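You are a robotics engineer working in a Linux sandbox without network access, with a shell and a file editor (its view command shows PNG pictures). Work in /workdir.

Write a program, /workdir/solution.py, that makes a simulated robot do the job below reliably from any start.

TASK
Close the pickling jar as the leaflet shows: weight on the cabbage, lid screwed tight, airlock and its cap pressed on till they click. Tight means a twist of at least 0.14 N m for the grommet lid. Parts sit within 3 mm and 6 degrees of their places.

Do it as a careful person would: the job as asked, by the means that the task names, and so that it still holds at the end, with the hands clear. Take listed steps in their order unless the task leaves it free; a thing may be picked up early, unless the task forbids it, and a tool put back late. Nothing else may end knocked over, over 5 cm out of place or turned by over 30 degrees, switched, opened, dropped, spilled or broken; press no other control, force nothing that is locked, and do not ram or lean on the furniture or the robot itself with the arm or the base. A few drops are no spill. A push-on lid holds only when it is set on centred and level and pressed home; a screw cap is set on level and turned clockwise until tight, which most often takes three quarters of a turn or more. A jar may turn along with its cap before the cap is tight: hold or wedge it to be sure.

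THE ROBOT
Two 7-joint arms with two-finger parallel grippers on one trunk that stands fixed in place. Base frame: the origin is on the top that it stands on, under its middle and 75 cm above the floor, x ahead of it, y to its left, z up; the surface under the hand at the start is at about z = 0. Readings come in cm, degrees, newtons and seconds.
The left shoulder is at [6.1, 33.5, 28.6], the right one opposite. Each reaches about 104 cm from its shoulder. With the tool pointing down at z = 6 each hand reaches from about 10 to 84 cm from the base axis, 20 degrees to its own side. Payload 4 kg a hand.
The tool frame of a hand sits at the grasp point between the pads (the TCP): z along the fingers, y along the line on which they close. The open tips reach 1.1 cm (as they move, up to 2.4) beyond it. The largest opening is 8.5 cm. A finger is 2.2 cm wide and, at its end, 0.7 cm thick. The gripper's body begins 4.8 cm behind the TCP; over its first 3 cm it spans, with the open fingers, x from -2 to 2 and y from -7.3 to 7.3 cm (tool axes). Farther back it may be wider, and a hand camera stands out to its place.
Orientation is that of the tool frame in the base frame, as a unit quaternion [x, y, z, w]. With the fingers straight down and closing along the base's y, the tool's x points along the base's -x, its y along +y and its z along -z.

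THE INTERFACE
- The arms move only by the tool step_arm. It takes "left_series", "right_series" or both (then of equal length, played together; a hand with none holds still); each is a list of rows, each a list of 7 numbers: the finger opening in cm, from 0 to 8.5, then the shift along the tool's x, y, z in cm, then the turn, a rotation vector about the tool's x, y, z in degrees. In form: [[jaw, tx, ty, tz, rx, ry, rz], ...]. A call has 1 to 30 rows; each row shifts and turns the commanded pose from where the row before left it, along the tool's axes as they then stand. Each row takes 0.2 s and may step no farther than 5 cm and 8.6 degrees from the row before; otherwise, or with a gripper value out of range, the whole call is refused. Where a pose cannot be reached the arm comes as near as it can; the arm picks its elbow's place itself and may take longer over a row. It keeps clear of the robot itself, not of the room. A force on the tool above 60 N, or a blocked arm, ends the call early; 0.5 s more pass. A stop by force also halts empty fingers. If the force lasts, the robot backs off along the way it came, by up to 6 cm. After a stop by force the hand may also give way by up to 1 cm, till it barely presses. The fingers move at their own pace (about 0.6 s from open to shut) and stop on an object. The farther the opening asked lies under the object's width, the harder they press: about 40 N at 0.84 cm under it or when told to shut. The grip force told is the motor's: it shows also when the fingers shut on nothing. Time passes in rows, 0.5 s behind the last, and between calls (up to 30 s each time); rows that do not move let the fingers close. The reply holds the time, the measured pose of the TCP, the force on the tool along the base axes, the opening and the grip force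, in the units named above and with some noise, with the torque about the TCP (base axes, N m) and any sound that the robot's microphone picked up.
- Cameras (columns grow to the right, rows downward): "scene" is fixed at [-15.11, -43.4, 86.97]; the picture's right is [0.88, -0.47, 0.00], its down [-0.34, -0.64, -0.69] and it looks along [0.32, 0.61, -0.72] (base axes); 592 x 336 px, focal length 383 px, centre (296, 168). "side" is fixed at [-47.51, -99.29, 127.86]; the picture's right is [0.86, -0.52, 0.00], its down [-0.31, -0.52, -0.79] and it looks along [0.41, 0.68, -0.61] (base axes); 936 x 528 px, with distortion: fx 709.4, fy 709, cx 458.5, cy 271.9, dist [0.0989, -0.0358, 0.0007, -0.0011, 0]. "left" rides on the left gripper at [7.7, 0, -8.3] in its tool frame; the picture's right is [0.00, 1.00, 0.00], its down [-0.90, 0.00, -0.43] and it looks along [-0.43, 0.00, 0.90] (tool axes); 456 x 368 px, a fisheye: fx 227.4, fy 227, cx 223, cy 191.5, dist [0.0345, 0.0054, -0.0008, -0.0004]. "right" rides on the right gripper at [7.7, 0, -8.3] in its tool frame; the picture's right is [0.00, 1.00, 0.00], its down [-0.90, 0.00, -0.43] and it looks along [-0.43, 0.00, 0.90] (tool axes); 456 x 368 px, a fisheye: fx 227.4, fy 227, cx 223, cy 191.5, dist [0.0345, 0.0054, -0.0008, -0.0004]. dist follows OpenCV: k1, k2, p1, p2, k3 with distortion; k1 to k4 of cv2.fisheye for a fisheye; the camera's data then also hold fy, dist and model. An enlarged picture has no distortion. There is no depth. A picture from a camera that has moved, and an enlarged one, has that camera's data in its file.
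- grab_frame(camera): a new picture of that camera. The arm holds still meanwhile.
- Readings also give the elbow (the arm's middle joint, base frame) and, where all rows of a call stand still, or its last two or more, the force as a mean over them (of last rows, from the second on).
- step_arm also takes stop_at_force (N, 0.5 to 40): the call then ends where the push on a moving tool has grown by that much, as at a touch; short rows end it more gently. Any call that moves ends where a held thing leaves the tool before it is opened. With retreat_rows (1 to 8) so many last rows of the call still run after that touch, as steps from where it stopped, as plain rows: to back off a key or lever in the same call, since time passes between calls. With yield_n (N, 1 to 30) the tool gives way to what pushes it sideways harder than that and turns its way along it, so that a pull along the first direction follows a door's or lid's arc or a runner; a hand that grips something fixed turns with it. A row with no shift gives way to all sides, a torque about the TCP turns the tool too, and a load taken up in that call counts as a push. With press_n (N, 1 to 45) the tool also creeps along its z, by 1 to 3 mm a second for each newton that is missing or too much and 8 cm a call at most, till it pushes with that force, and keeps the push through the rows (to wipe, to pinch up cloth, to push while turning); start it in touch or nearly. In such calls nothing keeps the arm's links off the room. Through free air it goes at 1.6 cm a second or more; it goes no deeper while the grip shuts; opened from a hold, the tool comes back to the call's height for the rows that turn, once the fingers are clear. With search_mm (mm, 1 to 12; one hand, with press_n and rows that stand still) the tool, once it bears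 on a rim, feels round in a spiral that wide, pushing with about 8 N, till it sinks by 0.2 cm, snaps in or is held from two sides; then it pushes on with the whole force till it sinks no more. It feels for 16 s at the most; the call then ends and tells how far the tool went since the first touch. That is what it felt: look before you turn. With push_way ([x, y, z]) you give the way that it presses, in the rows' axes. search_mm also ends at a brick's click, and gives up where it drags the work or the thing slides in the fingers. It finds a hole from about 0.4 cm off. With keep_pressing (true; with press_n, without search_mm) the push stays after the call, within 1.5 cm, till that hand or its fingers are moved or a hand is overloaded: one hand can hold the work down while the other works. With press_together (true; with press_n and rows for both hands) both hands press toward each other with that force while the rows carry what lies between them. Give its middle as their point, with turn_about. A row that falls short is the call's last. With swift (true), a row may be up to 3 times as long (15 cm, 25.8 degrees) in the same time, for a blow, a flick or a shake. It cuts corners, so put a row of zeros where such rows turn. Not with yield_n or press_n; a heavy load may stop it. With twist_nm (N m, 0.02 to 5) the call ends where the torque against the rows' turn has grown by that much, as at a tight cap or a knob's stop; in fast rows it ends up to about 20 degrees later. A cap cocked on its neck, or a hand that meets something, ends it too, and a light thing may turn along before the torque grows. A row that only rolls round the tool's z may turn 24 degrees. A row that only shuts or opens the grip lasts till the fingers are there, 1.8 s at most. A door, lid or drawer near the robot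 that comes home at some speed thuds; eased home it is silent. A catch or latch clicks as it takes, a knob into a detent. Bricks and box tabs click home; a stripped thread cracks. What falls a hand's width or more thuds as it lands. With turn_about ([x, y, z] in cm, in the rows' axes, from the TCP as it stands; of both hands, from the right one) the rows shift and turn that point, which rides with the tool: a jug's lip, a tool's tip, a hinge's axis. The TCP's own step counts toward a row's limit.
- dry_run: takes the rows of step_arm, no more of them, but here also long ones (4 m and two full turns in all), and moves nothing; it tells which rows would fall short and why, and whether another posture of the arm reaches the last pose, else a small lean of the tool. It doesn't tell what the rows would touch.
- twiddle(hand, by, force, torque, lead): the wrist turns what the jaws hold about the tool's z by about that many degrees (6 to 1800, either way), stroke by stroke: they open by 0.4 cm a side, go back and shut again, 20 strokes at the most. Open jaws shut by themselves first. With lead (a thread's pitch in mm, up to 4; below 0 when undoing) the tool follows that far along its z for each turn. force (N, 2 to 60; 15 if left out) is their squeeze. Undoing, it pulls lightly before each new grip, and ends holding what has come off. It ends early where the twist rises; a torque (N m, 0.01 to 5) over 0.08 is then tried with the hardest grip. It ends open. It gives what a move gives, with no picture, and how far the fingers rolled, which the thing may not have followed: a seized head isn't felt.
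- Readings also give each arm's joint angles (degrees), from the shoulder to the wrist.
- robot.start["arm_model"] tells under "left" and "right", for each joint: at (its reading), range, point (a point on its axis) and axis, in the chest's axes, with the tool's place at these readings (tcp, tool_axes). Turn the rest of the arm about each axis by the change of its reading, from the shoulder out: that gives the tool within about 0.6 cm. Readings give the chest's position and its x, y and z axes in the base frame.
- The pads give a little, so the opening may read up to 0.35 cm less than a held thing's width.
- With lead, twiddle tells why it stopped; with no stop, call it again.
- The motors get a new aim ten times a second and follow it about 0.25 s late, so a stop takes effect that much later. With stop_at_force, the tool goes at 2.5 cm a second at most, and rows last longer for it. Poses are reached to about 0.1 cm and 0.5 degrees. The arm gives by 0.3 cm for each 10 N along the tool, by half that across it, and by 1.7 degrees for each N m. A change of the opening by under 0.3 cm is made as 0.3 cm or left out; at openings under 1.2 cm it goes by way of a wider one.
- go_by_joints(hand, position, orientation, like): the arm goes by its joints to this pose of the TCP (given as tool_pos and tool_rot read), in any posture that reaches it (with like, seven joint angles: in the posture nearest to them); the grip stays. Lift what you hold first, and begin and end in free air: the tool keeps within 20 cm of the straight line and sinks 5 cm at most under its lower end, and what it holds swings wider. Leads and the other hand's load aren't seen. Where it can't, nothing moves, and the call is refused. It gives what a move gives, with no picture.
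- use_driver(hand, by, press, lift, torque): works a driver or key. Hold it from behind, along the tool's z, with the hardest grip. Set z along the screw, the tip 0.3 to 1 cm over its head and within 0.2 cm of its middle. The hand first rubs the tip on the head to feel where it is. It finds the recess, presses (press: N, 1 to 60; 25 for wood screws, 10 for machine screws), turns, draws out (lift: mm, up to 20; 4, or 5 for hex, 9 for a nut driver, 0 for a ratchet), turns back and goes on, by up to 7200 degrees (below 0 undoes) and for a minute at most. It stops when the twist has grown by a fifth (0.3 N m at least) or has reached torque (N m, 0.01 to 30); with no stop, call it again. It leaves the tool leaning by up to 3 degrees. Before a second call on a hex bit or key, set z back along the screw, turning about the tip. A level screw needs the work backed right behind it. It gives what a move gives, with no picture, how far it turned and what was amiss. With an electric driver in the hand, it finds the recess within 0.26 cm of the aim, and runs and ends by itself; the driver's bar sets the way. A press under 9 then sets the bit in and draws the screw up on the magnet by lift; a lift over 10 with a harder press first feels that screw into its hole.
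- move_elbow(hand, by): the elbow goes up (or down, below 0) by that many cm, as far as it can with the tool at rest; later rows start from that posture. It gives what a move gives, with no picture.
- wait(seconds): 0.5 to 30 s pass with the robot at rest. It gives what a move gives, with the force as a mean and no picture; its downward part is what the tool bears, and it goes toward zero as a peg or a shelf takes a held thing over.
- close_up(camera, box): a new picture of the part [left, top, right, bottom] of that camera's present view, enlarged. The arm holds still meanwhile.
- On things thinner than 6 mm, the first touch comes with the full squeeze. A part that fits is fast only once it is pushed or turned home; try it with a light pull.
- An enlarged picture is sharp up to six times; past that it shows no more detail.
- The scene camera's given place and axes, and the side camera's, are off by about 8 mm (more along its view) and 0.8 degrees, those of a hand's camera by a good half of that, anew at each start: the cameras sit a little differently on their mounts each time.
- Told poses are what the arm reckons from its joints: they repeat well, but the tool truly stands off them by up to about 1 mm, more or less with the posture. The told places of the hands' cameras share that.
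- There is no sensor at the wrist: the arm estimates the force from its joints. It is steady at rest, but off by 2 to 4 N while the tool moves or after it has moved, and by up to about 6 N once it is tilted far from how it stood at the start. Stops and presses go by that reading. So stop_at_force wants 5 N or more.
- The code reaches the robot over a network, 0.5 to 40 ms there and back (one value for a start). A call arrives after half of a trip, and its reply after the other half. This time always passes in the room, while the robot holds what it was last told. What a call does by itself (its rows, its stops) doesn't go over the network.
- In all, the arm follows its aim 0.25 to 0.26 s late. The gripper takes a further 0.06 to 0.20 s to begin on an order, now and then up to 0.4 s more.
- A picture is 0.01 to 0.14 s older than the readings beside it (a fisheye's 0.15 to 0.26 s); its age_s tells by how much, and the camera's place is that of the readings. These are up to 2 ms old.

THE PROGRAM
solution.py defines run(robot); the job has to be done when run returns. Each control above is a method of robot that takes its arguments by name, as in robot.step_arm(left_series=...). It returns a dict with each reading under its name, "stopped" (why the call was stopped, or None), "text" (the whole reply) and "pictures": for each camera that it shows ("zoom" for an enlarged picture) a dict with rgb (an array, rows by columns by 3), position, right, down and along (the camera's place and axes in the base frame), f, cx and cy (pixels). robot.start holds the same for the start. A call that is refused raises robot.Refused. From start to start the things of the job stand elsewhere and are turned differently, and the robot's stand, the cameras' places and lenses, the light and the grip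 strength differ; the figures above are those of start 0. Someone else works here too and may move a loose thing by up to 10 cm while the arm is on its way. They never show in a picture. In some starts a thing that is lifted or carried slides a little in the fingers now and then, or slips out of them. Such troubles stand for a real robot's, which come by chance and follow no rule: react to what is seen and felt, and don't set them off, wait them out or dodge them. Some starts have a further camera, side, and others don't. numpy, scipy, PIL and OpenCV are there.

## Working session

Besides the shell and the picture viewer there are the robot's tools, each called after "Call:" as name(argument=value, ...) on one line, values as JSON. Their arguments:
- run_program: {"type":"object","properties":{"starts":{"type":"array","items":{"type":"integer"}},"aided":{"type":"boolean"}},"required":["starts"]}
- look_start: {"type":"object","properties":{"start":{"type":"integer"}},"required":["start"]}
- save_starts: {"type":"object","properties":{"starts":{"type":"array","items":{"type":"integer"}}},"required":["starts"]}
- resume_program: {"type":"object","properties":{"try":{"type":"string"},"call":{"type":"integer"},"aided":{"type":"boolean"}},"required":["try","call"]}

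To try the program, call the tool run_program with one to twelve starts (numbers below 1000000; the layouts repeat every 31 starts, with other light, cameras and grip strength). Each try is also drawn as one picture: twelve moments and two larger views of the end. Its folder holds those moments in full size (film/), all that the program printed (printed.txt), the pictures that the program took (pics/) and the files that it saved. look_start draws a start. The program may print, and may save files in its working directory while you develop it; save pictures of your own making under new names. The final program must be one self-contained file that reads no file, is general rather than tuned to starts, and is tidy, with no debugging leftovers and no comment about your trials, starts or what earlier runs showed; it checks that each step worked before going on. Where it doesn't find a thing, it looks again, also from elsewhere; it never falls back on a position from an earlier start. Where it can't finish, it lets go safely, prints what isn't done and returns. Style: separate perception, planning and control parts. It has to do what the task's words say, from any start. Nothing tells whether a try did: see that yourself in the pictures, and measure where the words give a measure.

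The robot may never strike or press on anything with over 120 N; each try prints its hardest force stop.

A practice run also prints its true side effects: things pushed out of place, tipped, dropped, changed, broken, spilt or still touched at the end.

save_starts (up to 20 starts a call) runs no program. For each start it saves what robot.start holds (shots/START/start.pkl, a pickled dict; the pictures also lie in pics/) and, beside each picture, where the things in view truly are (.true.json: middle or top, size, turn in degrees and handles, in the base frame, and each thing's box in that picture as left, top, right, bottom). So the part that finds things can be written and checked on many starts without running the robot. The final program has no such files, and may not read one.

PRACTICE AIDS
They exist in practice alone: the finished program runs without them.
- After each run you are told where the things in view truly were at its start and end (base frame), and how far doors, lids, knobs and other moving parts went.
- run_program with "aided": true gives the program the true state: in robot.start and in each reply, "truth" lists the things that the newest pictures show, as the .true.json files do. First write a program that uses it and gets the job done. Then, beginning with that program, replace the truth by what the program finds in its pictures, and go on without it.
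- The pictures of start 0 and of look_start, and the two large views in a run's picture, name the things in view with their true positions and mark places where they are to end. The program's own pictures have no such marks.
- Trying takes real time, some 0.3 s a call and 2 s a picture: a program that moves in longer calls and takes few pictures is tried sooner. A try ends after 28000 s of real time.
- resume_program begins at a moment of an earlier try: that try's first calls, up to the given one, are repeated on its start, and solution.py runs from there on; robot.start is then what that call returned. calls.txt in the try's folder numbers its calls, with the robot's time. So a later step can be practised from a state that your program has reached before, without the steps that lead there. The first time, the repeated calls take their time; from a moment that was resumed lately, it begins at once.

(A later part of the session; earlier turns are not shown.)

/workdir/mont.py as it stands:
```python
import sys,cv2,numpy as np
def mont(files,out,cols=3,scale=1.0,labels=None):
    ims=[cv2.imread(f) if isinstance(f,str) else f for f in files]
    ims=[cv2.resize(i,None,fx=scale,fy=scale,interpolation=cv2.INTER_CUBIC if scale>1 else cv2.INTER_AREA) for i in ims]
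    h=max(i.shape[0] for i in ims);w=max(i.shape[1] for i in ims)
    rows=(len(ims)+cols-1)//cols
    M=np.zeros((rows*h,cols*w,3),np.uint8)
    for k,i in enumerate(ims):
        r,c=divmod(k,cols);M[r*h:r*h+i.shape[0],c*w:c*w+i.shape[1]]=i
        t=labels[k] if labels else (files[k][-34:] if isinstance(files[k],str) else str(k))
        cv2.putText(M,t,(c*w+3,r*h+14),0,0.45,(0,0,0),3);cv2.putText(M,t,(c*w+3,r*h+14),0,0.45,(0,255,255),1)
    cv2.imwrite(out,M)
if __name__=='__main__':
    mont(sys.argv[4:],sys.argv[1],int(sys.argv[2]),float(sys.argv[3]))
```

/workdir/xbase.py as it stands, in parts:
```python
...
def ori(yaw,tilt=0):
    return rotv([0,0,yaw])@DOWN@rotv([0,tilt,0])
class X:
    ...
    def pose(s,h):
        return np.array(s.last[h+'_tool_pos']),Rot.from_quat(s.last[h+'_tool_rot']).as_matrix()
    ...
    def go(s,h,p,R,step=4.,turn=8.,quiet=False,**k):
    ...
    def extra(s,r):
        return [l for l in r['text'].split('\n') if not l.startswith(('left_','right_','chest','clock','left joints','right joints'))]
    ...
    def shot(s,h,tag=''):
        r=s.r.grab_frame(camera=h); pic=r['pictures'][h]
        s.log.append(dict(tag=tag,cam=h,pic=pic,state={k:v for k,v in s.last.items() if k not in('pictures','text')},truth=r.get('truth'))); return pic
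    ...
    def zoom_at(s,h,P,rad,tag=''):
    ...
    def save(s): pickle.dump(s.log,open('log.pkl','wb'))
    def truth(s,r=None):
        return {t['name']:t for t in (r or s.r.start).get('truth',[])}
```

```bash
cd /workdir; ls runs/003_start0 runs/003_start0/pics; head -c 2200 runs/003_start0/printed.txt | cut -c1-700; python3 mont.py v/a.png 4 1 runs/003_start0/pics/00[1-9]*.png
```

```text
runs/003_start0:
calls.txt
film
film.png
log.pkl
pics
printed.txt
solution.py

runs/003_start0/pics:
000_left.json
000_left.png
000_right.json
000_right.png
000_scene.json
000_scene.png
000_side.json
000_side.png
003_right.json
003_right.png
008_right.json
008_right.png
012_right.json
012_right.png
016_right.json
016_right.png
020_right.json
020_right.png
024_zoom.json
024_zoom.png
027_right.json
027_right.png
028_zoom.json
028_zoom.png
029_zoom.json
029_zoom.png
030_zoom.json
030_zoom.png
<class 'list'> [{'name': 'pickling jar', 'centre': [22.0, 2.0, 7.8], 'size': [10.2, 10.2, 13.4], 'yaw': -90.0, 'tilt': 0, 'foot_top_z': [1.1, 14.5]}, {'name': 'pickle weight', 'centre': [35.1, 20.9, 2.9], 'size': [6.6, 6.6, 3.6], 'yaw': 92.0, 'tilt': 0, 'foot_top_z': [1.1, 4.7]}, {'name': 'float bell', 'centre': [12.7, 4.8, 3.7], 'size': [2.1, 2.1, 5.2], 'yaw': -115.0, 'tilt': 0, 'foot_top_z': [1.1, 6.3]}, {'name': 'grommet lid', 'centre': [23.8, 18.2, 2.9], 'size': [8.9, 8.9, 3.6], 'yaw': -10.0, 'tilt': 0, 'foot_top_z': [1.1, 4.7]}, {'name': 'airlock cup', 'centre': [12.6, 16.4, 2.8], 'size': [3.5, 3.5, 8.8
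go left [42. 42. 36.] err [ 0.01 -0.04  0.06] [ 0.   -0.11  0.11] None [14.1, 8.1, 33.6, 89.0, -4.6, 84.1, -160.2] F [-1.6, -0.2, -0.4] []
go right [30.  2. 30.] err [-0.02  0.03  0.05] [ 0.   -0.23  0.  ] None [53.1, 16.7, -3.2, 88.0, 1.1, 75.3, 123.5] F [0.1, -0.2, -0.1] []
right hand would fall short: row 1, 2, 3 (row 1: joint 4 at its end (1 is at the shoulder); short by 9.4 cm and 0.0 degrees; no clear posture reaches the last pose from here; it does with the tool turned by [-5.0, 14.0, 0.0] degrees about the base axes)
{'stopped': None, 'text': "right hand would fall short: row 1 (row 1: the arm would meet the robot's body; short by 10.8 cm and 0.0 degrees; no clear posture reaches the last pose from here)", 'right hand would fall short': "row 1 (row 1: the arm would meet the robot's body; short by 10.8 cm and 0.0 degrees; no clear posture reaches the last pose from here)", 'truth': [{'name': 'pickling jar', 'centre': [22.0, 2.0, 7.8], 'size': [10.2, 10.2, 13.4], 'yaw': -90.0, 'tilt': 0, 'foot_top_z': [1.1, 14.5]}, {'name': 'pickle weight', 'centre': [35.1, 20.9, 2.9], 'size': [6.6, 6.6, 3.6], 'yaw': 92.0, 'tilt': 0, 'foot_top_z': [1.1, 4.7]}, {'name': 'float bell', 'centre': [12.7, 4.8, 3.7], 'size': [2.1
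```

View /workdir/v/a.png

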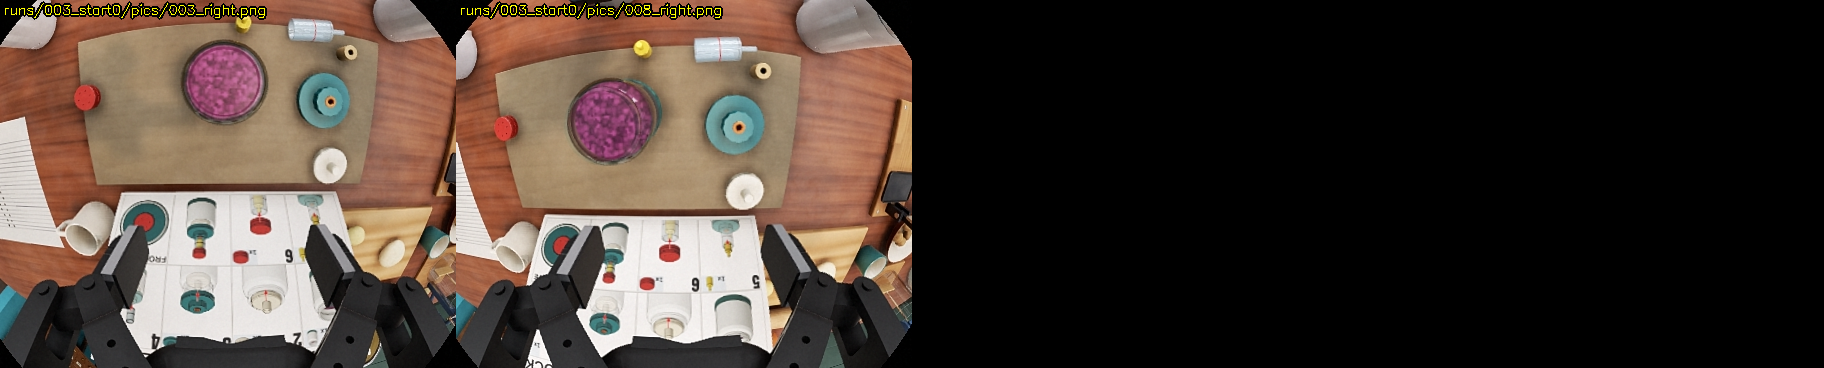

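View /workdir/runs/003_start0/pics/010_zoom.png

```text
The path /workdir/runs/003_start0/pics/010_zoom.png does not exist. Please provide a valid path.
```

```bash
cd /workdir; python3 mont.py v/a.png 3 1.3 runs/003_start0/pics/02[4-9]*.png runs/003_start0/pics/030*.png
```

```text
(no output)
```

View /workdir/v/a.png

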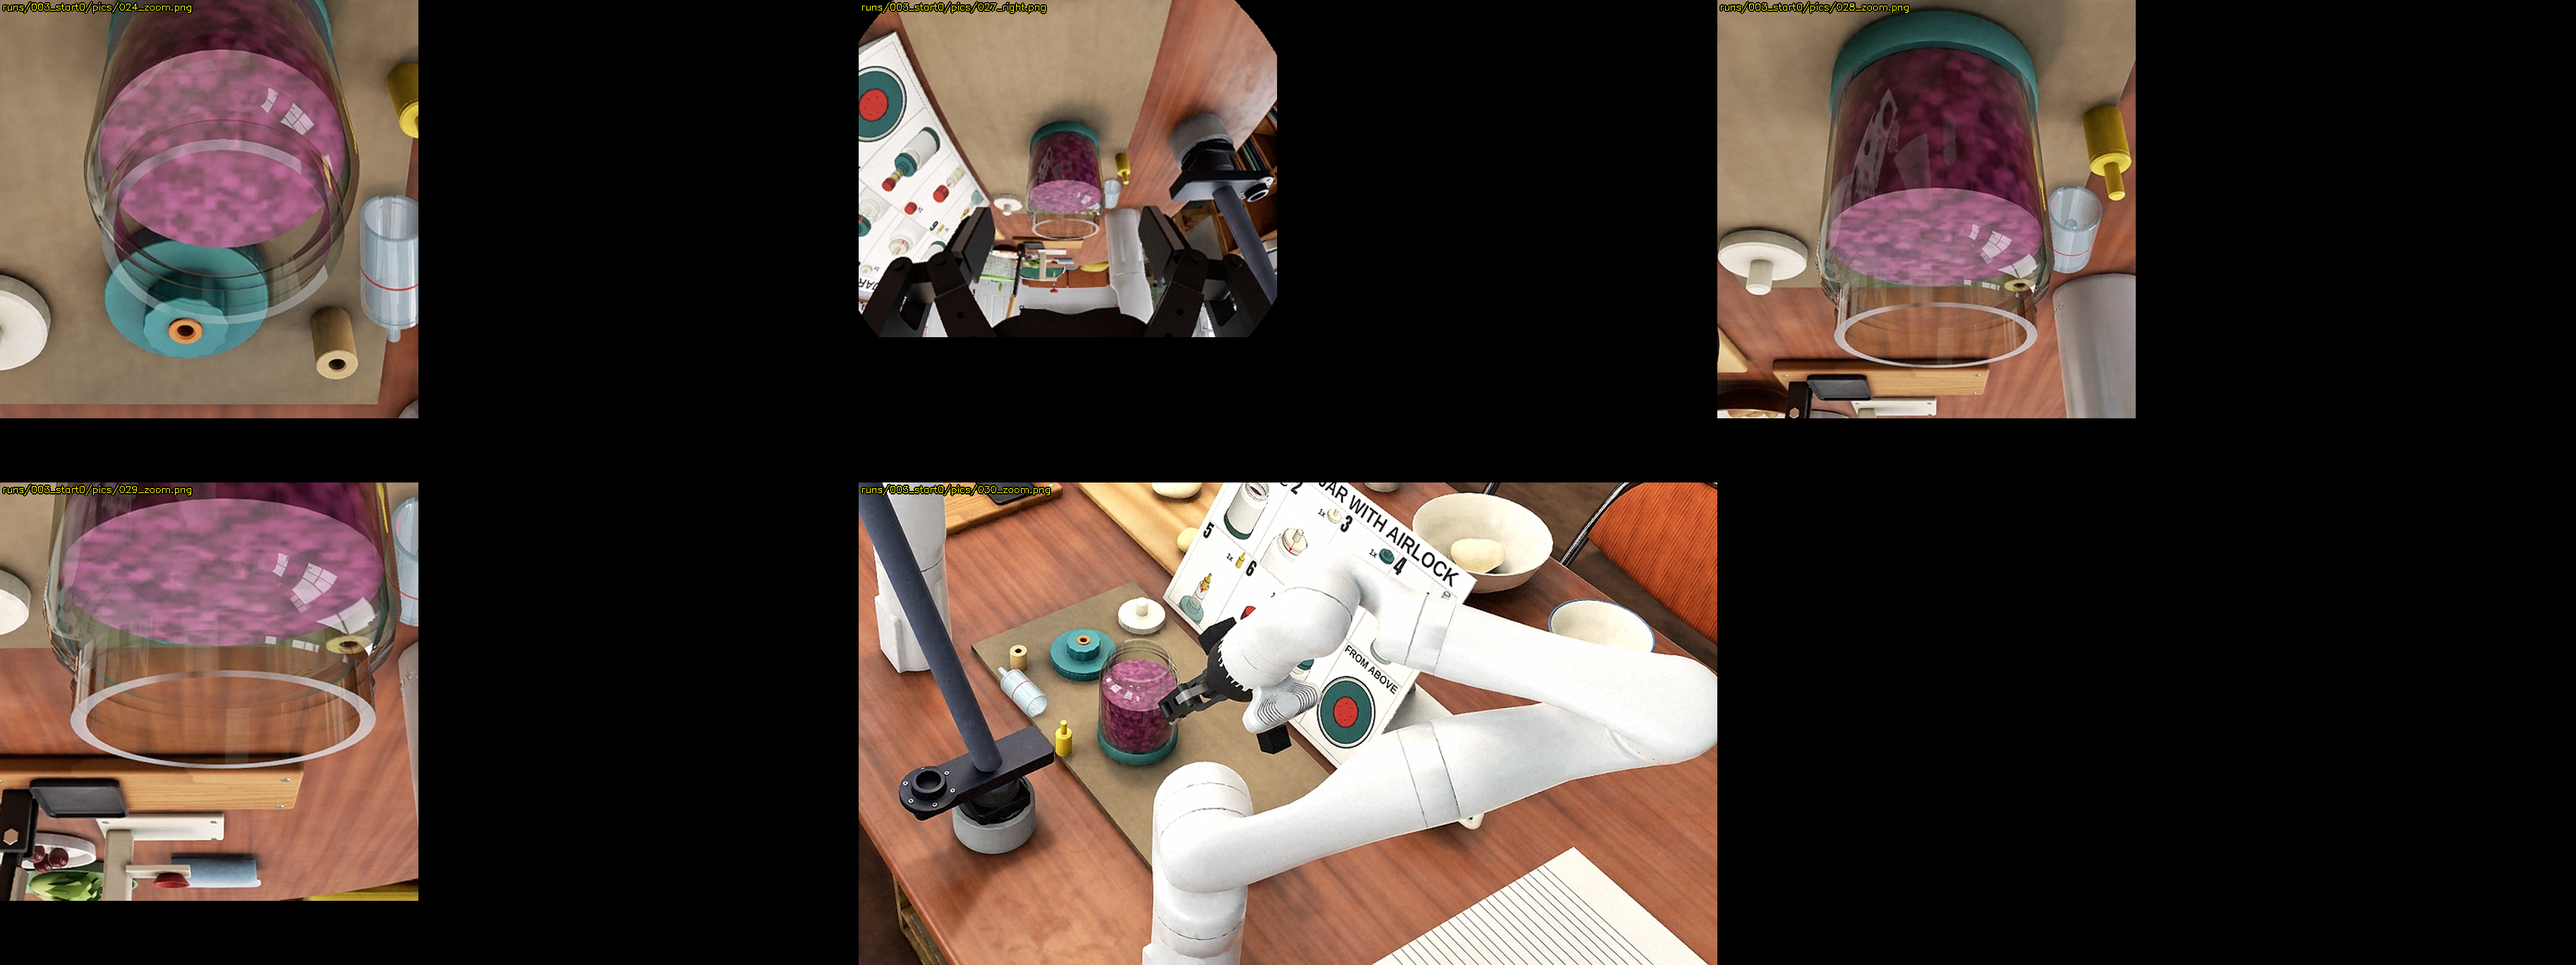

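```bash
cd /workdir; cat > kin.py <<'E'
import numpy as np
from scipy.spatial.transform import Rotation as Rot
def rodrigues(axis, angles):
    K=np.array([[0,-axis[2],axis[1]],[axis[2],0,-axis[0]],[-axis[1],axis[0],0]])
    a=np.radians(angles)[...,None,None]
    return np.eye(3)+np.sin(a)*K+(1-np.cos(a))*(K@K)
class Kin:
    def __init__(s,start,h):
        m=start['arm_model'][h]; C=np.array(start['chest axes'],float).T; c=np.array(start['chest position'])
        s.at=np.array(m['at']); s.lim=np.array(m['range'])
        s.pt=np.array(m['point'])@C.T+c; s.ax=np.array(m['axis'])@C.T; s.ax/=np.linalg.norm(s.ax,axis=1)[:,None]
        s.tcp=C@np.array(m['tcp'])+c; s.R0=Rot.from_matrix(C@np.array(m['tool_axes']).T).as_matrix()
    def fk(s,q):
        q=np.atleast_2d(q); n=len(q); R=np.tile(np.eye(3),(n,1,1)); t=np.zeros((n,3)); P=[];A=[]
        for i in range(7):
            P.append(R@s.pt[i]+t);A.append(R@s.ax[i])
            R=R@rodrigues(s.ax[i],q[:,i]-s.at[i]); t=P[-1]-R@s.pt[i]
        return R@s.tcp+t,R@s.R0,np.stack(P,1),np.stack(A,1)
E
python3 - <<'E'
import pickle,numpy as np
from kin import *
np.set_printoptions(precision=2,suppress=True,linewidth=160)
st=pickle.load(open('shots/0/start.pkl','rb'))
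L=pickle.load(open('runs/003_start0/log.pkl','rb'))
k=Kin(st,'right')
for e in L:
    s=e['state'];p,R,P,A=k.fk(s['right_joint angles'])
    print(e['tag'],p[0]-s['right_tool_pos'],np.degrees(Rot.from_matrix(R[0].T@Rot.from_quat(s['right_tool_rot']).as_matrix()).as_rotvec()),P[0,3]-s['right_elbow'])
for h in('left','right'):
    k=Kin(st,h);p,R,P,A=k.fk(np.zeros(7));print(h,p,R,P,A,sep='\n')
    p,R,P,A=k.fk([0,0,0,145,0,0,0]);print(np.linalg.norm(P[0,5]-P[0,1]),np.linalg.norm(p[0]-R[0,:,2]*30.96-[6,33 if h=='left' else -33,28.58]))
for s in range(20):
    st=pickle.load(open(f'shots/{s}/start.pkl','rb')); print(s,st['left_joint angles'],st['right_joint angles'],st['arm_model']['right']['point'][0],st['arm_model']['left']['point'][0],[ (round(st['pictures'][c]['f']),st['pictures'][c]['cx'],st['pictures'][c]['cy'],st['pictures'][c].get('model')) for c in('left','right')])
E
```

```text
a [ 0.05 -0.07 -0.05] [-0.06 -0.09 -0.08] [ 0.06 -0.01  0.01]
yaw0 [ 0.06 -0.02  0.05] [ 0.1   0.11 -0.07] [-0.02 -0.01  0.02]
yaw90 [ 0.02 -0.03  0.03] [-0.04  0.04 -0.07] [ 0.03  0.01 -0.02]
yaw180 [ 0.01 -0.02 -0.  ] [ 0.06  0.04 -0.12] [ 0.04 -0.1  -0.02]
yaw-90 [0.04 0.   0.02] [ 0.   -0.07  0.01] [ 0.05 -0.05 -0.01]
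jar1 [0.   0.03 0.01] [ 0.01  0.07 -0.01] [-0.02  0.02 -0.03]
side [0.02 0.02 0.03] [-0.06  0.04 -0.04] [-0.04  0.05  0.02]
jar2 [0.02 0.02 0.03] [-0.06  0.04 -0.04] [-0.04  0.05  0.02]
jar3 [0.02 0.02 0.03] [-0.06  0.04 -0.04] [-0.04  0.05  0.02]
hand [0.02 0.02 0.03] [-0.06  0.04 -0.04] [-0.04  0.05  0.02]
left
[[  6.01  32.85 133.06]]
[[[-1. -0. -0.]
  [ 0. -1.  0.]
  [-0.  0.  1.]]]
[[[  6.02  32.98  15.76]
  [  6.03  33.52  28.59]
  [  6.02  34.15  49.64]
  [  6.02  33.52  70.67]
  [  6.02  32.88  91.51]
  [  6.02  32.86 102.11]
  [  6.02  32.84 118.85]]]
[[[ 0.  0. -1.]
  [ 0.  1.  0.]
  [-0. -0.  1.]
  [ 0.  1. -0.]
  [-0.  0.  1.]
  [ 0.  1. -0.]
  [-0.  0.  1.]]]
24.33289422461091 24.352571368241048
right
[[  6.   -32.88 133.06]]
[[[-1. -0. -0.]
  [ 0. -1.  0.]
  [-0.  0.  1.]]]
[[[  6.   -33.02  15.76]
  [  5.99 -33.56  28.59]
  [  6.   -34.2   49.64]
  [  6.   -33.57  70.67]
  [  6.   -32.92  91.52]
  [  6.   -32.91 102.11]
  [  6.   -32.89 118.85]]]
[[[ 0.  0.  1.]
  [ 0.  1.  0.]
  [-0. -0. -1.]
  [ 0.  1. -0.]
  [-0. -0. -1.]
  [ 0.  1. -0.]
  [ 0. -0. -1.]]]
24.336640285468043 24.333709980791994
0 [15.9, 7.8, 32.7, 89.9, -4.3, 83.4, -162.9] [47.0, 21.4, 0.0, 76.1, 0.0, 82.5, 133.0] [6.0, -33.0, -12.83] [6.0, 33.0, -12.83] [(227, 223.0, 191.5, 'fisheye'), (227, 223.0, 191.5, 'fisheye')]
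1 [60.6, 27.4, 16.0, 59.8, -7.5, 93.6, 132.9] [24.5, 14.9, 59.9, 96.3, -13.3, 76.4, -142.2] [6.0, -33.0, -12.83] [6.0, 33.0, -12.83] [(227, 223.0, 191.5, 'fisheye'), (227, 223.0, 191.5, 'fisheye')]
2 [-23.6, 22.1, -46.9, 87.4, 16.4, 77.5, 155.1] [12.6, 20.4, -24.8, 79.4, 8.5, 82.0, 142.8] [6.0, -33.0, -12.83] [6.0, 33.0, -12.83] [(227, 223.0, 191.5, 'fisheye'), (227, 223.0, 191.5, 'fisheye')]
3 [28.4, -1.6, 0.4, 90.8, 0.0, 90.9, 152.0] [15.1, 6.6, -22.0, 83.0, 2.5, 90.8, 143.0] [6.0, -33.0, -12.83] [6.0, 33.0, -12.83] [(227, 223.0, 191.5, 'fisheye'), (227, 223.0, 191.5, 'fisheye')]
4 [44.0, 37.1, -3.1, 41.5, 1.9, 101.4, 133.9] [-59.0, 5.9, 14.7, 98.1, -1.5, 76.2, -106.0] [6.0, -33.0, -12.83] [6.0, 33.0, -12.83] [(227, 223.0, 191.5, 'fisheye'), (227, 223.0, 191.5, 'fisheye')]
5 [44.9, 32.5, 7.4, 47.3, -4.0, 100.4, 140.6] [-0.4, 14.5, 35.6, 88.4, -8.5, 79.8, -143.4] [6.0, -33.0, -12.83] [6.0, 33.0, -12.83] [(227, 223.0, 191.5, 'fisheye'), (227, 223.0, 191.5, 'fisheye')]
6 [37.8, 44.1, 3.4, 36.5, -2.4, 99.4, 144.3] [-17.8, 24.0, 29.0, 79.0, -11.6, 79.9, -133.3] [6.0, -33.0, -12.83] [6.0, 33.0, -12.83] [(227, 223.0, 191.5, 'fisheye'), (227, 223.0, 191.5, 'fisheye')]
7 [40.5, 6.0, 64.4, 98.8, -5.6, 78.7, -155.1] [49.2, 25.5, -0.2, 80.0, 0.0, 74.5, 130.5] [6.0, -33.0, -12.83] [6.0, 33.0, -12.83] [(227, 223.0, 191.5, 'fisheye'), (227, 223.0, 191.5, 'fisheye')]
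8 [108.2, -25.6, 68.2, 95.7, 23.8, 94.1, 139.6] [44.8, 22.3, -2.4, 84.9, 0.9, 72.7, 132.7] [6.0, -33.0, -12.83] [6.0, 33.0, -12.83] [(227, 223.0, 191.5, 'fisheye'), (227, 223.0, 191.5, 'fisheye')]
9 [38.1, 43.8, 3.4, 40.9, -2.4, 95.3, 144.1] [-2.4, 21.6, 36.6, 86.1, -13.1, 76.7, -139.9] [6.0, -33.0, -12.83] [6.0, 33.0, -12.83] [(227, 223.0, 191.5, 'fisheye'), (227, 223.0, 191.5, 'fisheye')]
10 [43.9, 34.5, 3.2, 40.7, -1.9, 104.7, 138.2] [-1.3, 13.4, 35.6, 89.6, -7.9, 79.6, -142.5] [6.0, -33.0, -12.83] [6.0, 33.0, -12.83] [(227, 223.0, 191.5, 'fisheye'), (227, 223.0, 191.5, 'fisheye')]
11 [31.9, 43.3, -11.7, 45.5, 8.0, 91.8, 139.8] [-7.7, 12.0, 31.6, 94.2, -6.4, 75.6, -139.7] [6.0, -33.0, -12.83] [6.0, 33.0, -12.83] [(227, 223.0, 191.5, 'fisheye'), (227, 223.0, 191.5, 'fisheye')]
12 [-33.8, 18.7, -69.1, 93.2, 17.7, 80.4, 142.8] [-8.1, 19.5, -44.9, 89.3, 14.0, 77.0, 141.7] [6.0, -33.0, -12.83] [6.0, 33.0, -12.83] [(227, 223.0, 191.5, 'fisheye'), (227, 223.0, 191.5, 'fisheye')]
13 [35.3, -2.8, 7.8, 95.3, 0.5, 87.6, 152.4] [37.9, 11.5, -1.6, 79.2, 0.3, 89.2, 140.5] [6.0, -33.0, -12.83] [6.0, 33.0, -12.83] [(227, 223.0, 191.5, 'fisheye'), (227, 223.0, 191.5, 'fisheye')]
14 [-40.1, 25.0, -71.6, 78.6, 23.7, 92.8, 151.3] [21.1, 22.5, -17.5, 74.6, 6.6, 83.8, 141.9] [6.0, -33.0, -12.83] [6.0, 33.0, -12.83] [(227, 223.0, 191.5, 'fisheye'), (227, 223.0, 191.5, 'fisheye')]
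15 [-8.2, 14.0, 26.4, 93.7, -6.4, 73.8, -144.3] [50.2, 26.4, 0.0, 78.6, 0.0, 75.0, 129.9] [6.0, -33.0, -12.83] [6.0, 33.0, -12.83] [(227, 223.0, 191.5, 'fisheye'), (227, 223.0, 191.5, 'fisheye')]
16 [34.2, 27.1, -5.9, 58.9, 2.7, 94.2, 140.7] [113.6, -40.0, 76.1, 100.7, 38.5, 90.5, 138.8] [6.0, -33.0, -12.83] [6.0, 33.0, -12.83] [(227, 223.0, 191.5, 'fisheye'), (227, 223.0, 191.5, 'fisheye')]
17 [35.5, 48.8, -15.7, 33.0, 11.9, 99.0, 135.9] [-8.2, 18.6, 31.9, 82.2, -9.7, 82.1, -139.9] [6.0, -33.0, -12.83] [6.0, 33.0, -12.83] [(227, 223.0, 191.5, 'fisheye'), (227, 223.0, 191.5, 'fisheye')]
18 [114.3, -36.4, 71.8, 87.3, 35.4, 102.8, 142.4] [37.3, 17.6, -8.1, 84.8, 2.5, 77.8, 134.5] [6.0, -33.0, -12.83] [6.0, 33.0, -12.83] [(227, 223.0, 191.5, 'fisheye'), (227, 223.0, 191.5, 'fisheye')]
19 [41.8, 49.3, 2.7, 36.8, -2.0, 94.0, 139.7] [-2.4, 29.4, 40.9, 75.9, -19.0, 81.5, -137.7] [6.0, -33.0, -12.83] [6.0, 33.0, -12.83] [(227, 223.0, 191.5, 'fisheye'), (227, 223.0, 191.5, 'fisheye')]
```

```bash
cd /workdir; cat >> kin.py <<'E'
def rz(a): return rodrigues([0,0,1],a)
def ry(a): return rodrigues([0,1,0],a)
def wrap(a): return (a+180)%360-180
def ik(s,p,R,swivel=0.):
    """closed form, returns (4,7) branches or None"""
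    p0,R0,P,A=s.fk(np.zeros(7)); P=P[0];A=A[0]
    sign=np.sign(A[:,2]+A[:,1]); S=np.array([P[0,0],P[0,1],P[1,2]]); L1=P[3,2]-P[1,2];L2=P[5,2]-P[3,2];L3=p0[0,2]-P[5,2]
    W=p-L3*R[:,2]; d=np.linalg.norm(W-S); n=(W-S)/d
    a=(L1**2-L2**2+d*d)/(2*d)
    if d>L1+L2 or d<24.35: return None
    u=np.array([0,0,1.])-n*n[2];u/=np.linalg.norm(u);v=np.cross(n,u)
    E=S+a*n+np.sqrt(L1**2-a*a)*(np.cos(np.radians(swivel))*u+np.sin(np.radians(swivel))*v)
    up=(E-S)/L1;f=(W-E)/L2;out=[]
    for b in(1,-1):
        t1=np.degrees(np.arctan2(b*up[1],b*up[0]));t2=b*np.degrees(np.arccos(up[2]))
        M=rz(t1)@ry(t2);g=M.T@f
        t3=np.degrees(np.arctan2(g[1],g[0]));t4=np.degrees(np.arccos(g[2]))
        M=(M@rz(t3)@ry(t4)).T@R@R0[0].T
        for c in(1,-1):
            t5=np.degrees(np.arctan2(c*M[1,2],c*M[0,2]));t6=c*np.degrees(np.arccos(M[2,2]));t7=np.degrees(np.arctan2(c*M[2,1],-c*M[2,0]))
            out.append(sign*np.array([t1,t2,t3,t4,t5,t6,t7]))
    return np.array(out)
def best(s,p,R):
    c=[]
    for sw in(0,15,-15,30,-30,45,-45):
        Q=ik(s,np.array(p,float),R,sw)
        if Q is None: return None
        for q in Q:
            if np.all(np.abs(q)[[0,1,2,4,5,6]]<s.lim[[0,1,2,4,5,6],1]-4): c.append((abs(sw)+abs(q[2])*.3+abs(q[4])*.3,q))
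    return min(c,key=lambda t:t[0])[1] if c else None
E
cat >> xbase.py <<'E'
    def jump(s,h,p,R):
        k=Kin(s.r.start,h); q=best(k,p,R)
        if q is None: print('NO IK',h,p); return None
        try:
            r=s.r.go_by_joints(hand=h,position=[float(a) for a in p],orientation=[float(a) for a in Rot.from_matrix(R).as_quat()],like=[float(a) for a in q])
        except s.r.Refused as e:
            print('refused',h,p,q,e); return None
        t=s.last['clock']; s.last=r; a,A=s.pose(h)
        print('jump',h,np.array(p),'err',a-p,np.degrees(Rot.from_matrix(R.T@A).as_rotvec()),'dq',np.array(r[h+'_joint angles'])-q,q.round(),'dt %.1f'%(r['clock']-t),r['stopped'],s.extra(r))
        return r
    def view(s,h,P,dist,az,el):
        """camera looks at P from azimuth az, elevation el; fingers point away below"""
        a=-np.array([np.cos(np.radians(el))*np.cos(np.radians(az)),np.cos(np.radians(el))*np.sin(np.radians(az)),np.sin(np.radians(el))])
        R=ori(az+180,-(90-el)+25.5) if el>=0 else None
        c=np.array(P)-dist*a
        return c-R@np.array([7.7,0,-8.3]),R
E
cat > e1.py <<'E'
def run(robot):
    x=X(robot); T=x.truth()
    x.go('left',[35,45,40],ori(0))
    h='right'
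    for p,yaw,tilt in (([34,2,32],0,0),([30,10,32],90,0),([24,2,32],-170,0),([30,-8,32],-90,0),([36,2,30],0,20),([26,2,34],0,-20)):
        if x.jump(h,p,ori(yaw,tilt)): x.shot(h,'cal')
    C={k.split()[-1]:np.array(v['centre']) for k,v in T.items()}
    for name,rad,views in (('jar',8,[(200,50,30),(270,70,30)]),('lid',6,[(300,45,24),(180,80,22)]),('weight',4.5,[(200,40,22)]),('cap',3,[(180,40,20)]),('bell',3.5,[(90,50,24)])):
        for az,el,d in views:
            p,R=x.view(h,C[name],d,az,el); print(name,p,R[:,2])
            if p[2]<18: p[2]=18
            if robot.dry_run(right_series=[[8.5,0,0,0,0,0,0]]) and x.jump(h,p+[0,0,8],R):
                x.go(h,p,R); x.zoom_at(h,C[name],rad,name); x.go(h,p+[0,0,8],R,quiet=True)
    x.jump(h,[30,-15,35],ori(0))
    h='left'
    cup=np.array([12.6,16.4,2.8])
    for p,yaw,tilt in (([30,16,32],0,0),([28,16,32],90,0),([24,16,32],170,0),([28,16,32],-90,0),([34,12,30],0,20),([26,12,34],0,-20)):
        if x.jump(h,p,ori(yaw,tilt)): x.shot(h,'cal')
    x.save()
E
cat kin.py xbase.py e1.py > solution.py
```

```text
(no output)
```

Call:
run_program(starts=[0], aided=true)

```text
start 0: the program ran to its end; ended at 150 s after 61 calls; force stops 0; side effects: none; picture: runs/004_start0/film.png
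truly, at the start (base frame, cm): pickling jar middle [22.0, 2.0, 7.8], turned -90.0 degrees; pickle weight middle [35.1, 20.9, 2.9], turned 92.0 degrees; float bell middle [12.7, 4.8, 3.7], turned -115.0 degrees; grommet lid middle [23.8, 18.2, 2.9], turned -10.0 degrees; airlock cup middle [12.6, 16.4, 2.8], turned -85.0 degrees; vent cap middle [22.2, -21.1, 2.1], turned 43.0 degrees; nutcracker lever middle [40.8, 60.0, 19.6], turned to -95.0 degrees (shut -95.0, open 0.0); pickling leaflet middle [50.5, 3.0, 13.3], turned -90.0 degrees; pickling board middle [25.5, 3.0, 2.1], turned -90.0 degrees; masa ball middle [50.1, 29.9, 3.3]; pastry dough middle [57.1, 44.0, 3.3]; pastry board middle [57.0, 40.0, 0.8], turned 180.0 degrees; masa ball middle [59.1, 28.9, 3.3]; butter churn crank middle [72.0, 63.1, 23.7], turned to -0.0 degrees (shut 0.0, open 360.0); scrap cup middle [55.0, 59.5, 3.0], turned 180.0 degrees; bean jug middle [47.0, -27.1, 4.3], turned -90.0 degrees
truly, at the end (base frame, cm): pickling jar middle [22.0, 2.0, 7.8], turned -90.0 degrees; pickle weight middle [35.1, 20.9, 2.9], turned 92.0 degrees; float bell middle [12.7, 4.8, 3.7], turned -115.0 degrees; grommet lid middle [23.8, 18.2, 2.9], turned -10.0 degrees; airlock cup middle [12.6, 16.4, 2.8], turned -85.0 degrees; vent cap middle [22.2, -21.1, 2.1], turned 43.0 degrees; pickling board middle [25.5, 3.0, 2.1], turned -90.0 degrees; pickling leaflet middle [50.5, 3.0, 13.3], turned -90.0 degrees; bean jug middle [47.0, -27.1, 4.3], turned -90.0 degrees; masa ball middle [50.1, 29.9, 3.3]
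truly, parts that move: nutcracker lever turns from -95 (shut) to 0 (open) degrees: -95 at the start, -95 to -95 on the way, -95 at the end; butter churn crank turns from 0 (shut) to 360 (open) degrees: -0 at the start, -0 to -0 on the way, -0 at the end; cherry stoner plunger slides from 0 (shut) to 34 (open) mm: -0 at the start, -0 to -0 on the way, -0 at the end
3  0.01 -0.03] [-0.1   0.24 -0.13] None [60.8, 43.4, -1.4, 68.0, -13.4, 76.5, 122.2] F [1.2, 0.1, 0.7] []
weight [29.08 18.71 12.68] [ 0.39  0.14 -0.91]
jump right [29.08 18.71 26.  ] err [0.02 0.02 0.06] [-0.01 -0.23 -0.16] dq [ 0.81 -0.13  1.3   0.09 -0.38 -0.33  0.53] [ 77.  28.   0.  84.  25.  57. 111.] dt 2.7 None []
go right [29.08 18.71 18.  ] err [-0.06 -0.02 -0.07] [-0.04  0.22  0.1 ] None [78.0, 32.6, 2.0, 91.9, 27.4, 44.8, 105.6] F [0.6, -0.6, 1.6] []
cap [ 17.33 -21.1   10.6 ] [ 0.41 -0.   -0.91]
jump right [ 17.33 -21.1   26.  ] err [-0.02  0.   -0.04] [-0.02  0.13 -0.11] dq [-2.79 -0.03 -1.   -0.02 -0.37 -0.78  1.88] [ 97. -23.   0. 138.  26.  71.  73.] dt 3.2 None []
go right [ 17.33 -21.1   18.  ] err [0.02 0.02 3.38] [ 0.09  0.26 -0.14] None [85.7, -18.0, -6.9, 145.0, 26.8, 57.0, 72.2] F [0.3, -0.7, 0.6] ['right hand out of reach, approached as far as the arm can: row 2 (row 2: joint 4 at its end (1 is at the shoulder); short by 3.4 cm and 0.0 degrees)']
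bell [12.7  10.69 15.98] [-0.   -0.25 -0.97]
jump right [12.7  10.69 26.  ] err [-0.04  0.06 -0.03] [-0.09 -0.04 -0.07] dq [-0.08 -0.02 -0.1   0.08  0.14 -0.04  0.1 ] [83. 31.  0. 75.  2. 88.  7.] dt 4.4 None []
go right [12.7  10.69 18.  ] err [ 0.02 -0.06  0.03] [-0.09 -0.04 -0.07] None [82.0, 35.1, -0.8, 83.4, 2.4, 75.9, 6.5] F [0.7, -0.3, 1.9] []
jump right [ 30 -15  35] err [-0.01  0.   -0.01] [-0.23  0.    0.23] dq [ 2.1  -0.25  2.5   0.24 -0.1  -0.19  0.23] [ 37.  -1.  -0. 100.  -0.  81. 143.] dt 7.6 None []
jump left [30 16 32] err [-0.01  0.02 -0.03] [-0.11  0.   -0.23] dq [ 4.2  -0.    4.2   0.12  0.19  0.09 -0.22] [ 35.  -1.   0. 106.   0.  76. 145.] dt 15.9 None []
jump left [28 16 32] err [ 0.01  0.02 -0.02] [-0.08  0.08  0.16] dq [-1.49  0.01 -0.9   0.04 -0.2  -0.06  0.76] [ 38.  -4.   0. 108.   0.  76.  52.] dt 5.4 None []
jump left [24 16 32] err [ 0.02 -0.02  0.  ] [-0.12 -0.1  -0.02] dq [-1.96  0.19 -1.3  -0.14 -0.29  0.04  0.74] [ 43.  -8.  -0. 111.  -0.  77. -33.] dt 5.1 None []
jump left [28 16 32] err [ 0.03 -0.01 -0.02] [ 0.08 -0.08 -0.16] dq [-3.89  0.21 -3.3  -0.16 -0.3   0.06  0.56] [  38.   -4.    0.  108.   -0.   76. -128.] dt 5.6 None []
jump left [34 12 30] err [-0.06 -0.01  0.  ] [-0.21 -0.08 -0.15] dq [-2.85  0.08 -4.   -0.08  1.2  -0.22 -1.45] [ 29.  19.   0.  88.  -9.  91. 153.] dt 14.7 None []
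jump left [26 12 34] err [-0.08 -0.01  0.03] [ 0.21  0.08 -0.15] dq [-3.68  0.03 -2.6  -0.17 -0.81 -0.41  1.17] [ 66. -11.  -0. 113.  19.  70. 109.] dt 3.0 None []
```

```bash
cd /workdir; head -12 runs/004_start0/printed.txt | cut -c1-250; python3 - <<'E'
import pickle
from mont import mont
L=pickle.load(open('runs/004_start0/log.pkl','rb'))
Z=[e for e in L if e['tag']!='cal']
mont([e['pic']['rgb'][...,::-1] for e in Z],'v/a.png',4,1,[e['tag'] for e in Z])
E
```

```text
go left [35. 45. 40.] err [-0.07  0.06  0.01] [ 0.   -0.23  0.11] None [12.7, -1.4, 35.0, 90.6, 0.7, 90.4, -157.6] F [-0.5, -0.2, -0.2] []
jump right [34  2 32] err [-0.04  0.03  0.  ] [ 0.   -0.11  0.  ] dq [-1.05 -0.04 -1.5   0.    0.6  -0.06 -0.41] [ 51.  19.   0.  81.  -0.  80. 129.] dt 1.0 None []
jump right [30 10 32] err [-0.04 -0.04 -0.01] [0.08 0.08 0.16] dq [ 1.46 -0.09  2.5   0.11 -1.    0.08  0.87] [  61.   25.    0.   71.   -0.   83. -151.] dt 14.7 None []
jump right [24  2 32] err [ 0.02 -0.07  0.  ] [0.23 0.02 0.24] dq [-2.09 -0.22 -2.2   0.3   0.3  -0.29 -0.27] [ 63.  12.   0.  91.   0.  77. -53.] dt 5.7 None []
jump right [30 -8 32] err [0.   0.01 0.  ] [ 0.   -0.16  0.  ] dq [-1.49  0.04 -1.5  -0.07  0.2   0.03  0.02] [46.  6. -0. 98.  0. 76. 44.] dt 5.7 None []
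jump right [36  2 30] err [-0.01 -0.04  0.02] [ 0.04  0.17 -0.23] dq [-1.69  0.16 -2.6  -0.14  1.09  0.04 -0.54] [ 41.  32.  -0.  67. -13.  96. 140.] dt 5.5 None []
jump right [26  2 34] err [ 0.   -0.02  0.  ] [-0.11  0.19  0.02] dq [-4.75  0.06 -5.1  -0.11  0.53  0.17 -0.28] [ 75.   8.   0.  96.  20.  72. 100.] dt 2.8 None []
jar [12.84 -1.33 24.67] [ 0.24  0.09 -0.97]
jump right [12.84 -1.33 32.67] err [-0.04 -0.04  0.01] [-0.25 -0.01 -0.05] dq [-5.37 -0.05 -4.9  -0.01 -0.29 -0.27  0.64] [ 91.  -2.  -0. 107.  14.  71. 105.] dt 1.7 None []
go right [12.84 -1.33 24.67] err [ 0.06  0.06 -0.07] [0.21 0.07 0.  ] None [84.6, 3.1, -6.1, 117.5, 16.9, 55.9, 100.2] F [-1.1, -1.0, 1.2] []
jar [22.   -1.39 26.99] [-0.  -0.1 -1. ]
jump right [22.   -1.39 34.99] err [ 0.   -0.02 -0.01] [-0.07  0.09 -0.25] dq [-0.48  0.06 -0.2   0.   -0.01  0.04  0.52] [  65.   10.    0.   88.    2.   87. -155.] dt 13.8 None []
```

View /workdir/v/a.png

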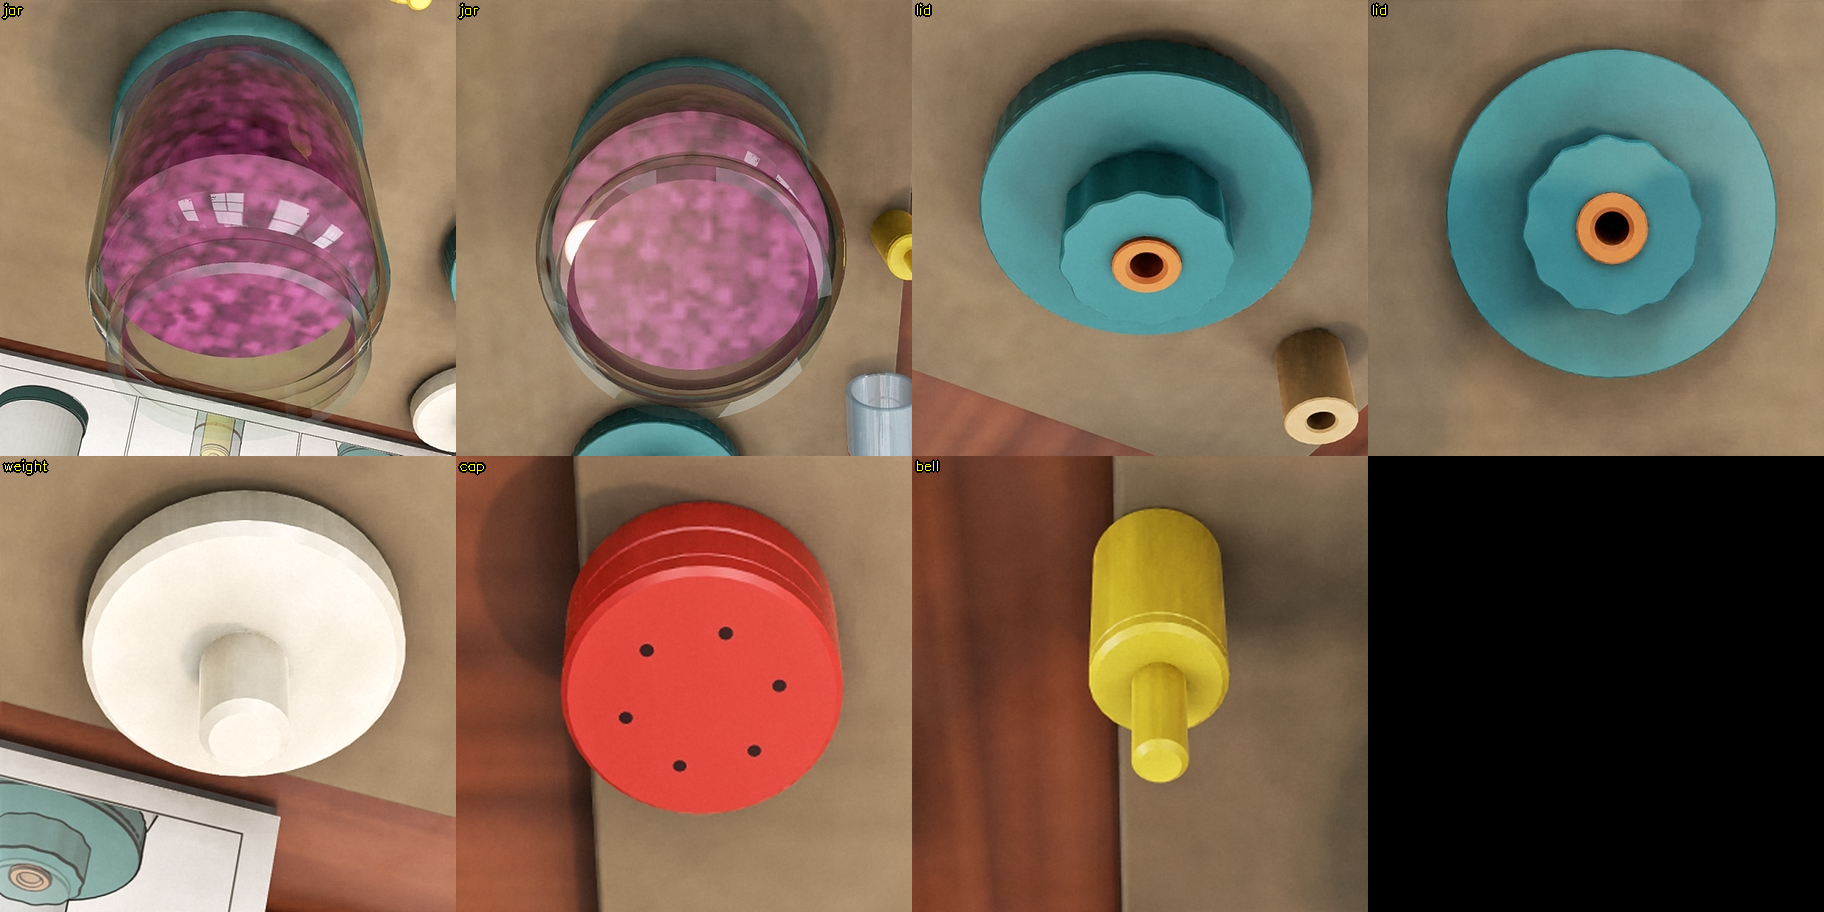

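```bash
cd /workdir; cat > cam.py <<'E'
import numpy as np, cv2
from scipy.spatial.transform import Rotation as Rot
from scipy.optimize import least_squares
class View:
    def __init__(s,pic,fix=np.zeros(6)):
        s.pic=pic;s.rgb=pic['rgb'];s.f=np.array([pic['f'],pic.get('fy',pic['f'])]);s.c=np.array([pic['cx'],pic['cy']])-PIX
        s.model=pic.get('model');s.k=np.array(pic.get('dist',[0]*5),float)
        s.R0=Rot.from_matrix(np.array([pic['right'],pic['down'],pic['along']],float).T).as_matrix();s.p0=np.array(pic['position'],float)
        s.set(fix)
    def set(s,fix):
        s.p=s.p0+s.R0@fix[:3];s.R=s.R0@Rot.from_rotvec(np.radians(fix[3:])).as_matrix()
    def project(s,P):
        v=(np.asarray(P)-s.p)@s.R
        if s.model=='fisheye':
            r=np.maximum(np.hypot(v[...,0],v[...,1]),1e-9);t=np.arctan2(r,v[...,2])
            xy=v[...,:2]*(t*np.polyval([*s.k[::-1],1],t*t)/r)[...,None]
        else:
            xy=v[...,:2]/np.maximum(v[...,2:],1e-3)
            if s.model=='radial':
                r2=(xy**2).sum(-1,keepdims=True);xy=xy*(1+s.k[0]*r2+s.k[1]*r2*r2)
        return xy*s.f+s.c
    def local(s,uv):
        xy=(np.asarray(uv,float)-s.c)/s.f
        if s.model=='fisheye':
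            r=np.maximum(np.linalg.norm(xy,axis=-1,keepdims=True),1e-9);t=r.copy()
            for _ in range(8):t=r/np.polyval([*s.k[::-1],1],t*t)
            return np.concatenate([xy/r*np.sin(t),np.cos(t)],-1)
        v=np.concatenate([xy,np.ones_like(xy[...,:1])],-1);return v/np.linalg.norm(v,axis=-1,keepdims=True)
    def ray(s,uv): return s.local(uv)@s.R.T
    def on_plane(s,uv,z):
        d=s.ray(uv);return s.p+d*((z-s.p[2])/d[...,2:])
PIX=0.5
def calibrate(pics,verbose=True):
    V=[View(p) for p in pics];sift=cv2.SIFT_create(contrastThreshold=0.01);F=[]
    for v in V:
        g=cv2.cvtColor(v.rgb,cv2.COLOR_RGB2GRAY);m=np.full(g.shape,255,np.uint8);m[225:,:160]=0;m[225:,290:]=0;m[320:]=0
        yy,xx=np.mgrid[:g.shape[0],:g.shape[1]];m[np.hypot(xx-v.c[0],yy-v.c[1])>225]=0
        k,d=sift.detectAndCompute(g,m);F.append((v.local(np.array([a.pt for a in k])-0.25),d))
    I=[];J=[];A=[];B=[]
    bf=cv2.BFMatcher()
    for i in range(len(V)):
        for j in range(i):
            for m,n in bf.knnMatch(F[i][1],F[j][1],k=2):
                if m.distance<.75*n.distance:I.append(i);J.append(j);A.append(F[i][0][m.queryIdx]);B.append(F[j][0][m.trainIdx])
    I,J,A,B=map(np.array,(I,J,A,B))
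    def res(x,keep=slice(None)):
        for v in V:v.set(x)
        R=np.array([v.R for v in V]);p=np.array([v.p for v in V])
        a=np.einsum('nij,nj->ni',R[I],A);b=np.einsum('nij,nj->ni',R[J],B);t=p[I]-p[J]
        na=np.cross(t,a);nb=np.cross(t,b)
        return ((na*b).sum(1)/np.sqrt((na**2).sum(1)+(nb**2).sum(1))*227)[keep]
    x=np.zeros(6)
    for sc in(2,.7,.3):
        r=least_squares(lambda x:np.r_[res(x),x/np.array([.4]*3+[.5]*3)*.3],x,loss='cauchy',f_scale=sc);x=r.x
    e=res(x);cov=np.linalg.inv(r.jac.T@r.jac)*.3**2
    if verbose:print(len(e),(abs(e)<.6).sum(),np.median(abs(e)).round(3),x.round(3),np.sqrt(np.diag(cov)).round(3))
    return x
E
python3 - <<'E'
import pickle,numpy as np,cam
from cam import *
np.set_printoptions(precision=3,suppress=True,linewidth=160)
L=pickle.load(open('runs/004_start0/log.pkl','rb'))
for pix in (0,0.5):
  cam.PIX=pix
  for h in('right','left'):
    P=[e['pic'] for e in L if e['tag']=='cal' and e['cam']==h]
    calibrate(P);calibrate(P[:5]);calibrate(P[1:])
  L3=pickle.load(open('runs/003_start0/log.pkl','rb'))
  calibrate([e['pic'] for e in L3 if 'dist' in e['pic']])
E
```

```text
2866 2127 0.232 [-0.132  0.464  0.275  0.033 -0.084  0.355] [0.007 0.014 0.017 0.018 0.014 0.023]
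2132 1607 0.217 [-0.131  0.463  0.294  0.037 -0.076  0.311] [0.008 0.015 0.019 0.02  0.016 0.029]
1878 1413 0.189 [-0.133  0.466  0.259  0.04  -0.08   0.379] [0.008 0.015 0.018 0.02  0.017 0.027]
2511 1683 0.329 [ 0.032  0.191 -0.233 -0.312 -0.347 -0.053] [0.011 0.01  0.03  0.013 0.02  0.031]
1840 1266 0.317 [-0.009  0.169 -0.093 -0.345 -0.115 -0.639] [0.012 0.012 0.038 0.014 0.032 0.07 ]
1550 1058 0.298 [ 0.063  0.104  0.123 -0.31  -0.398  0.048] [0.011 0.014 0.051 0.013 0.022 0.034]
1726 1092 0.385 [-0.1   -0.089  1.298  0.002 -0.186  0.532] [0.013 0.076 0.152 0.03  0.026 0.037]
2865 2135 0.229 [-0.138  0.447  0.279  0.137 -0.202  0.347] [0.007 0.013 0.017 0.017 0.014 0.023]
2131 1616 0.216 [-0.138  0.448  0.298  0.144 -0.194  0.306] [0.008 0.015 0.019 0.02  0.016 0.029]
1875 1418 0.187 [-0.137  0.45   0.261  0.144 -0.203  0.373] [0.008 0.014 0.018 0.019 0.017 0.027]
2506 1679 0.324 [ 0.013  0.178 -0.233 -0.203 -0.44  -0.077] [0.009 0.011 0.03  0.014 0.019 0.031]
1835 1259 0.308 [-0.03   0.143 -0.102 -0.261 -0.202 -0.676] [0.012 0.012 0.039 0.014 0.034 0.075]
1546 1053 0.299 [ 0.047  0.098  0.105 -0.198 -0.495  0.025] [0.012 0.015 0.051 0.016 0.023 0.035]
1726 1088 0.384 [-0.109 -0.12   1.317  0.088 -0.293  0.51 ] [0.013 0.076 0.152 0.03  0.026 0.037]
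```

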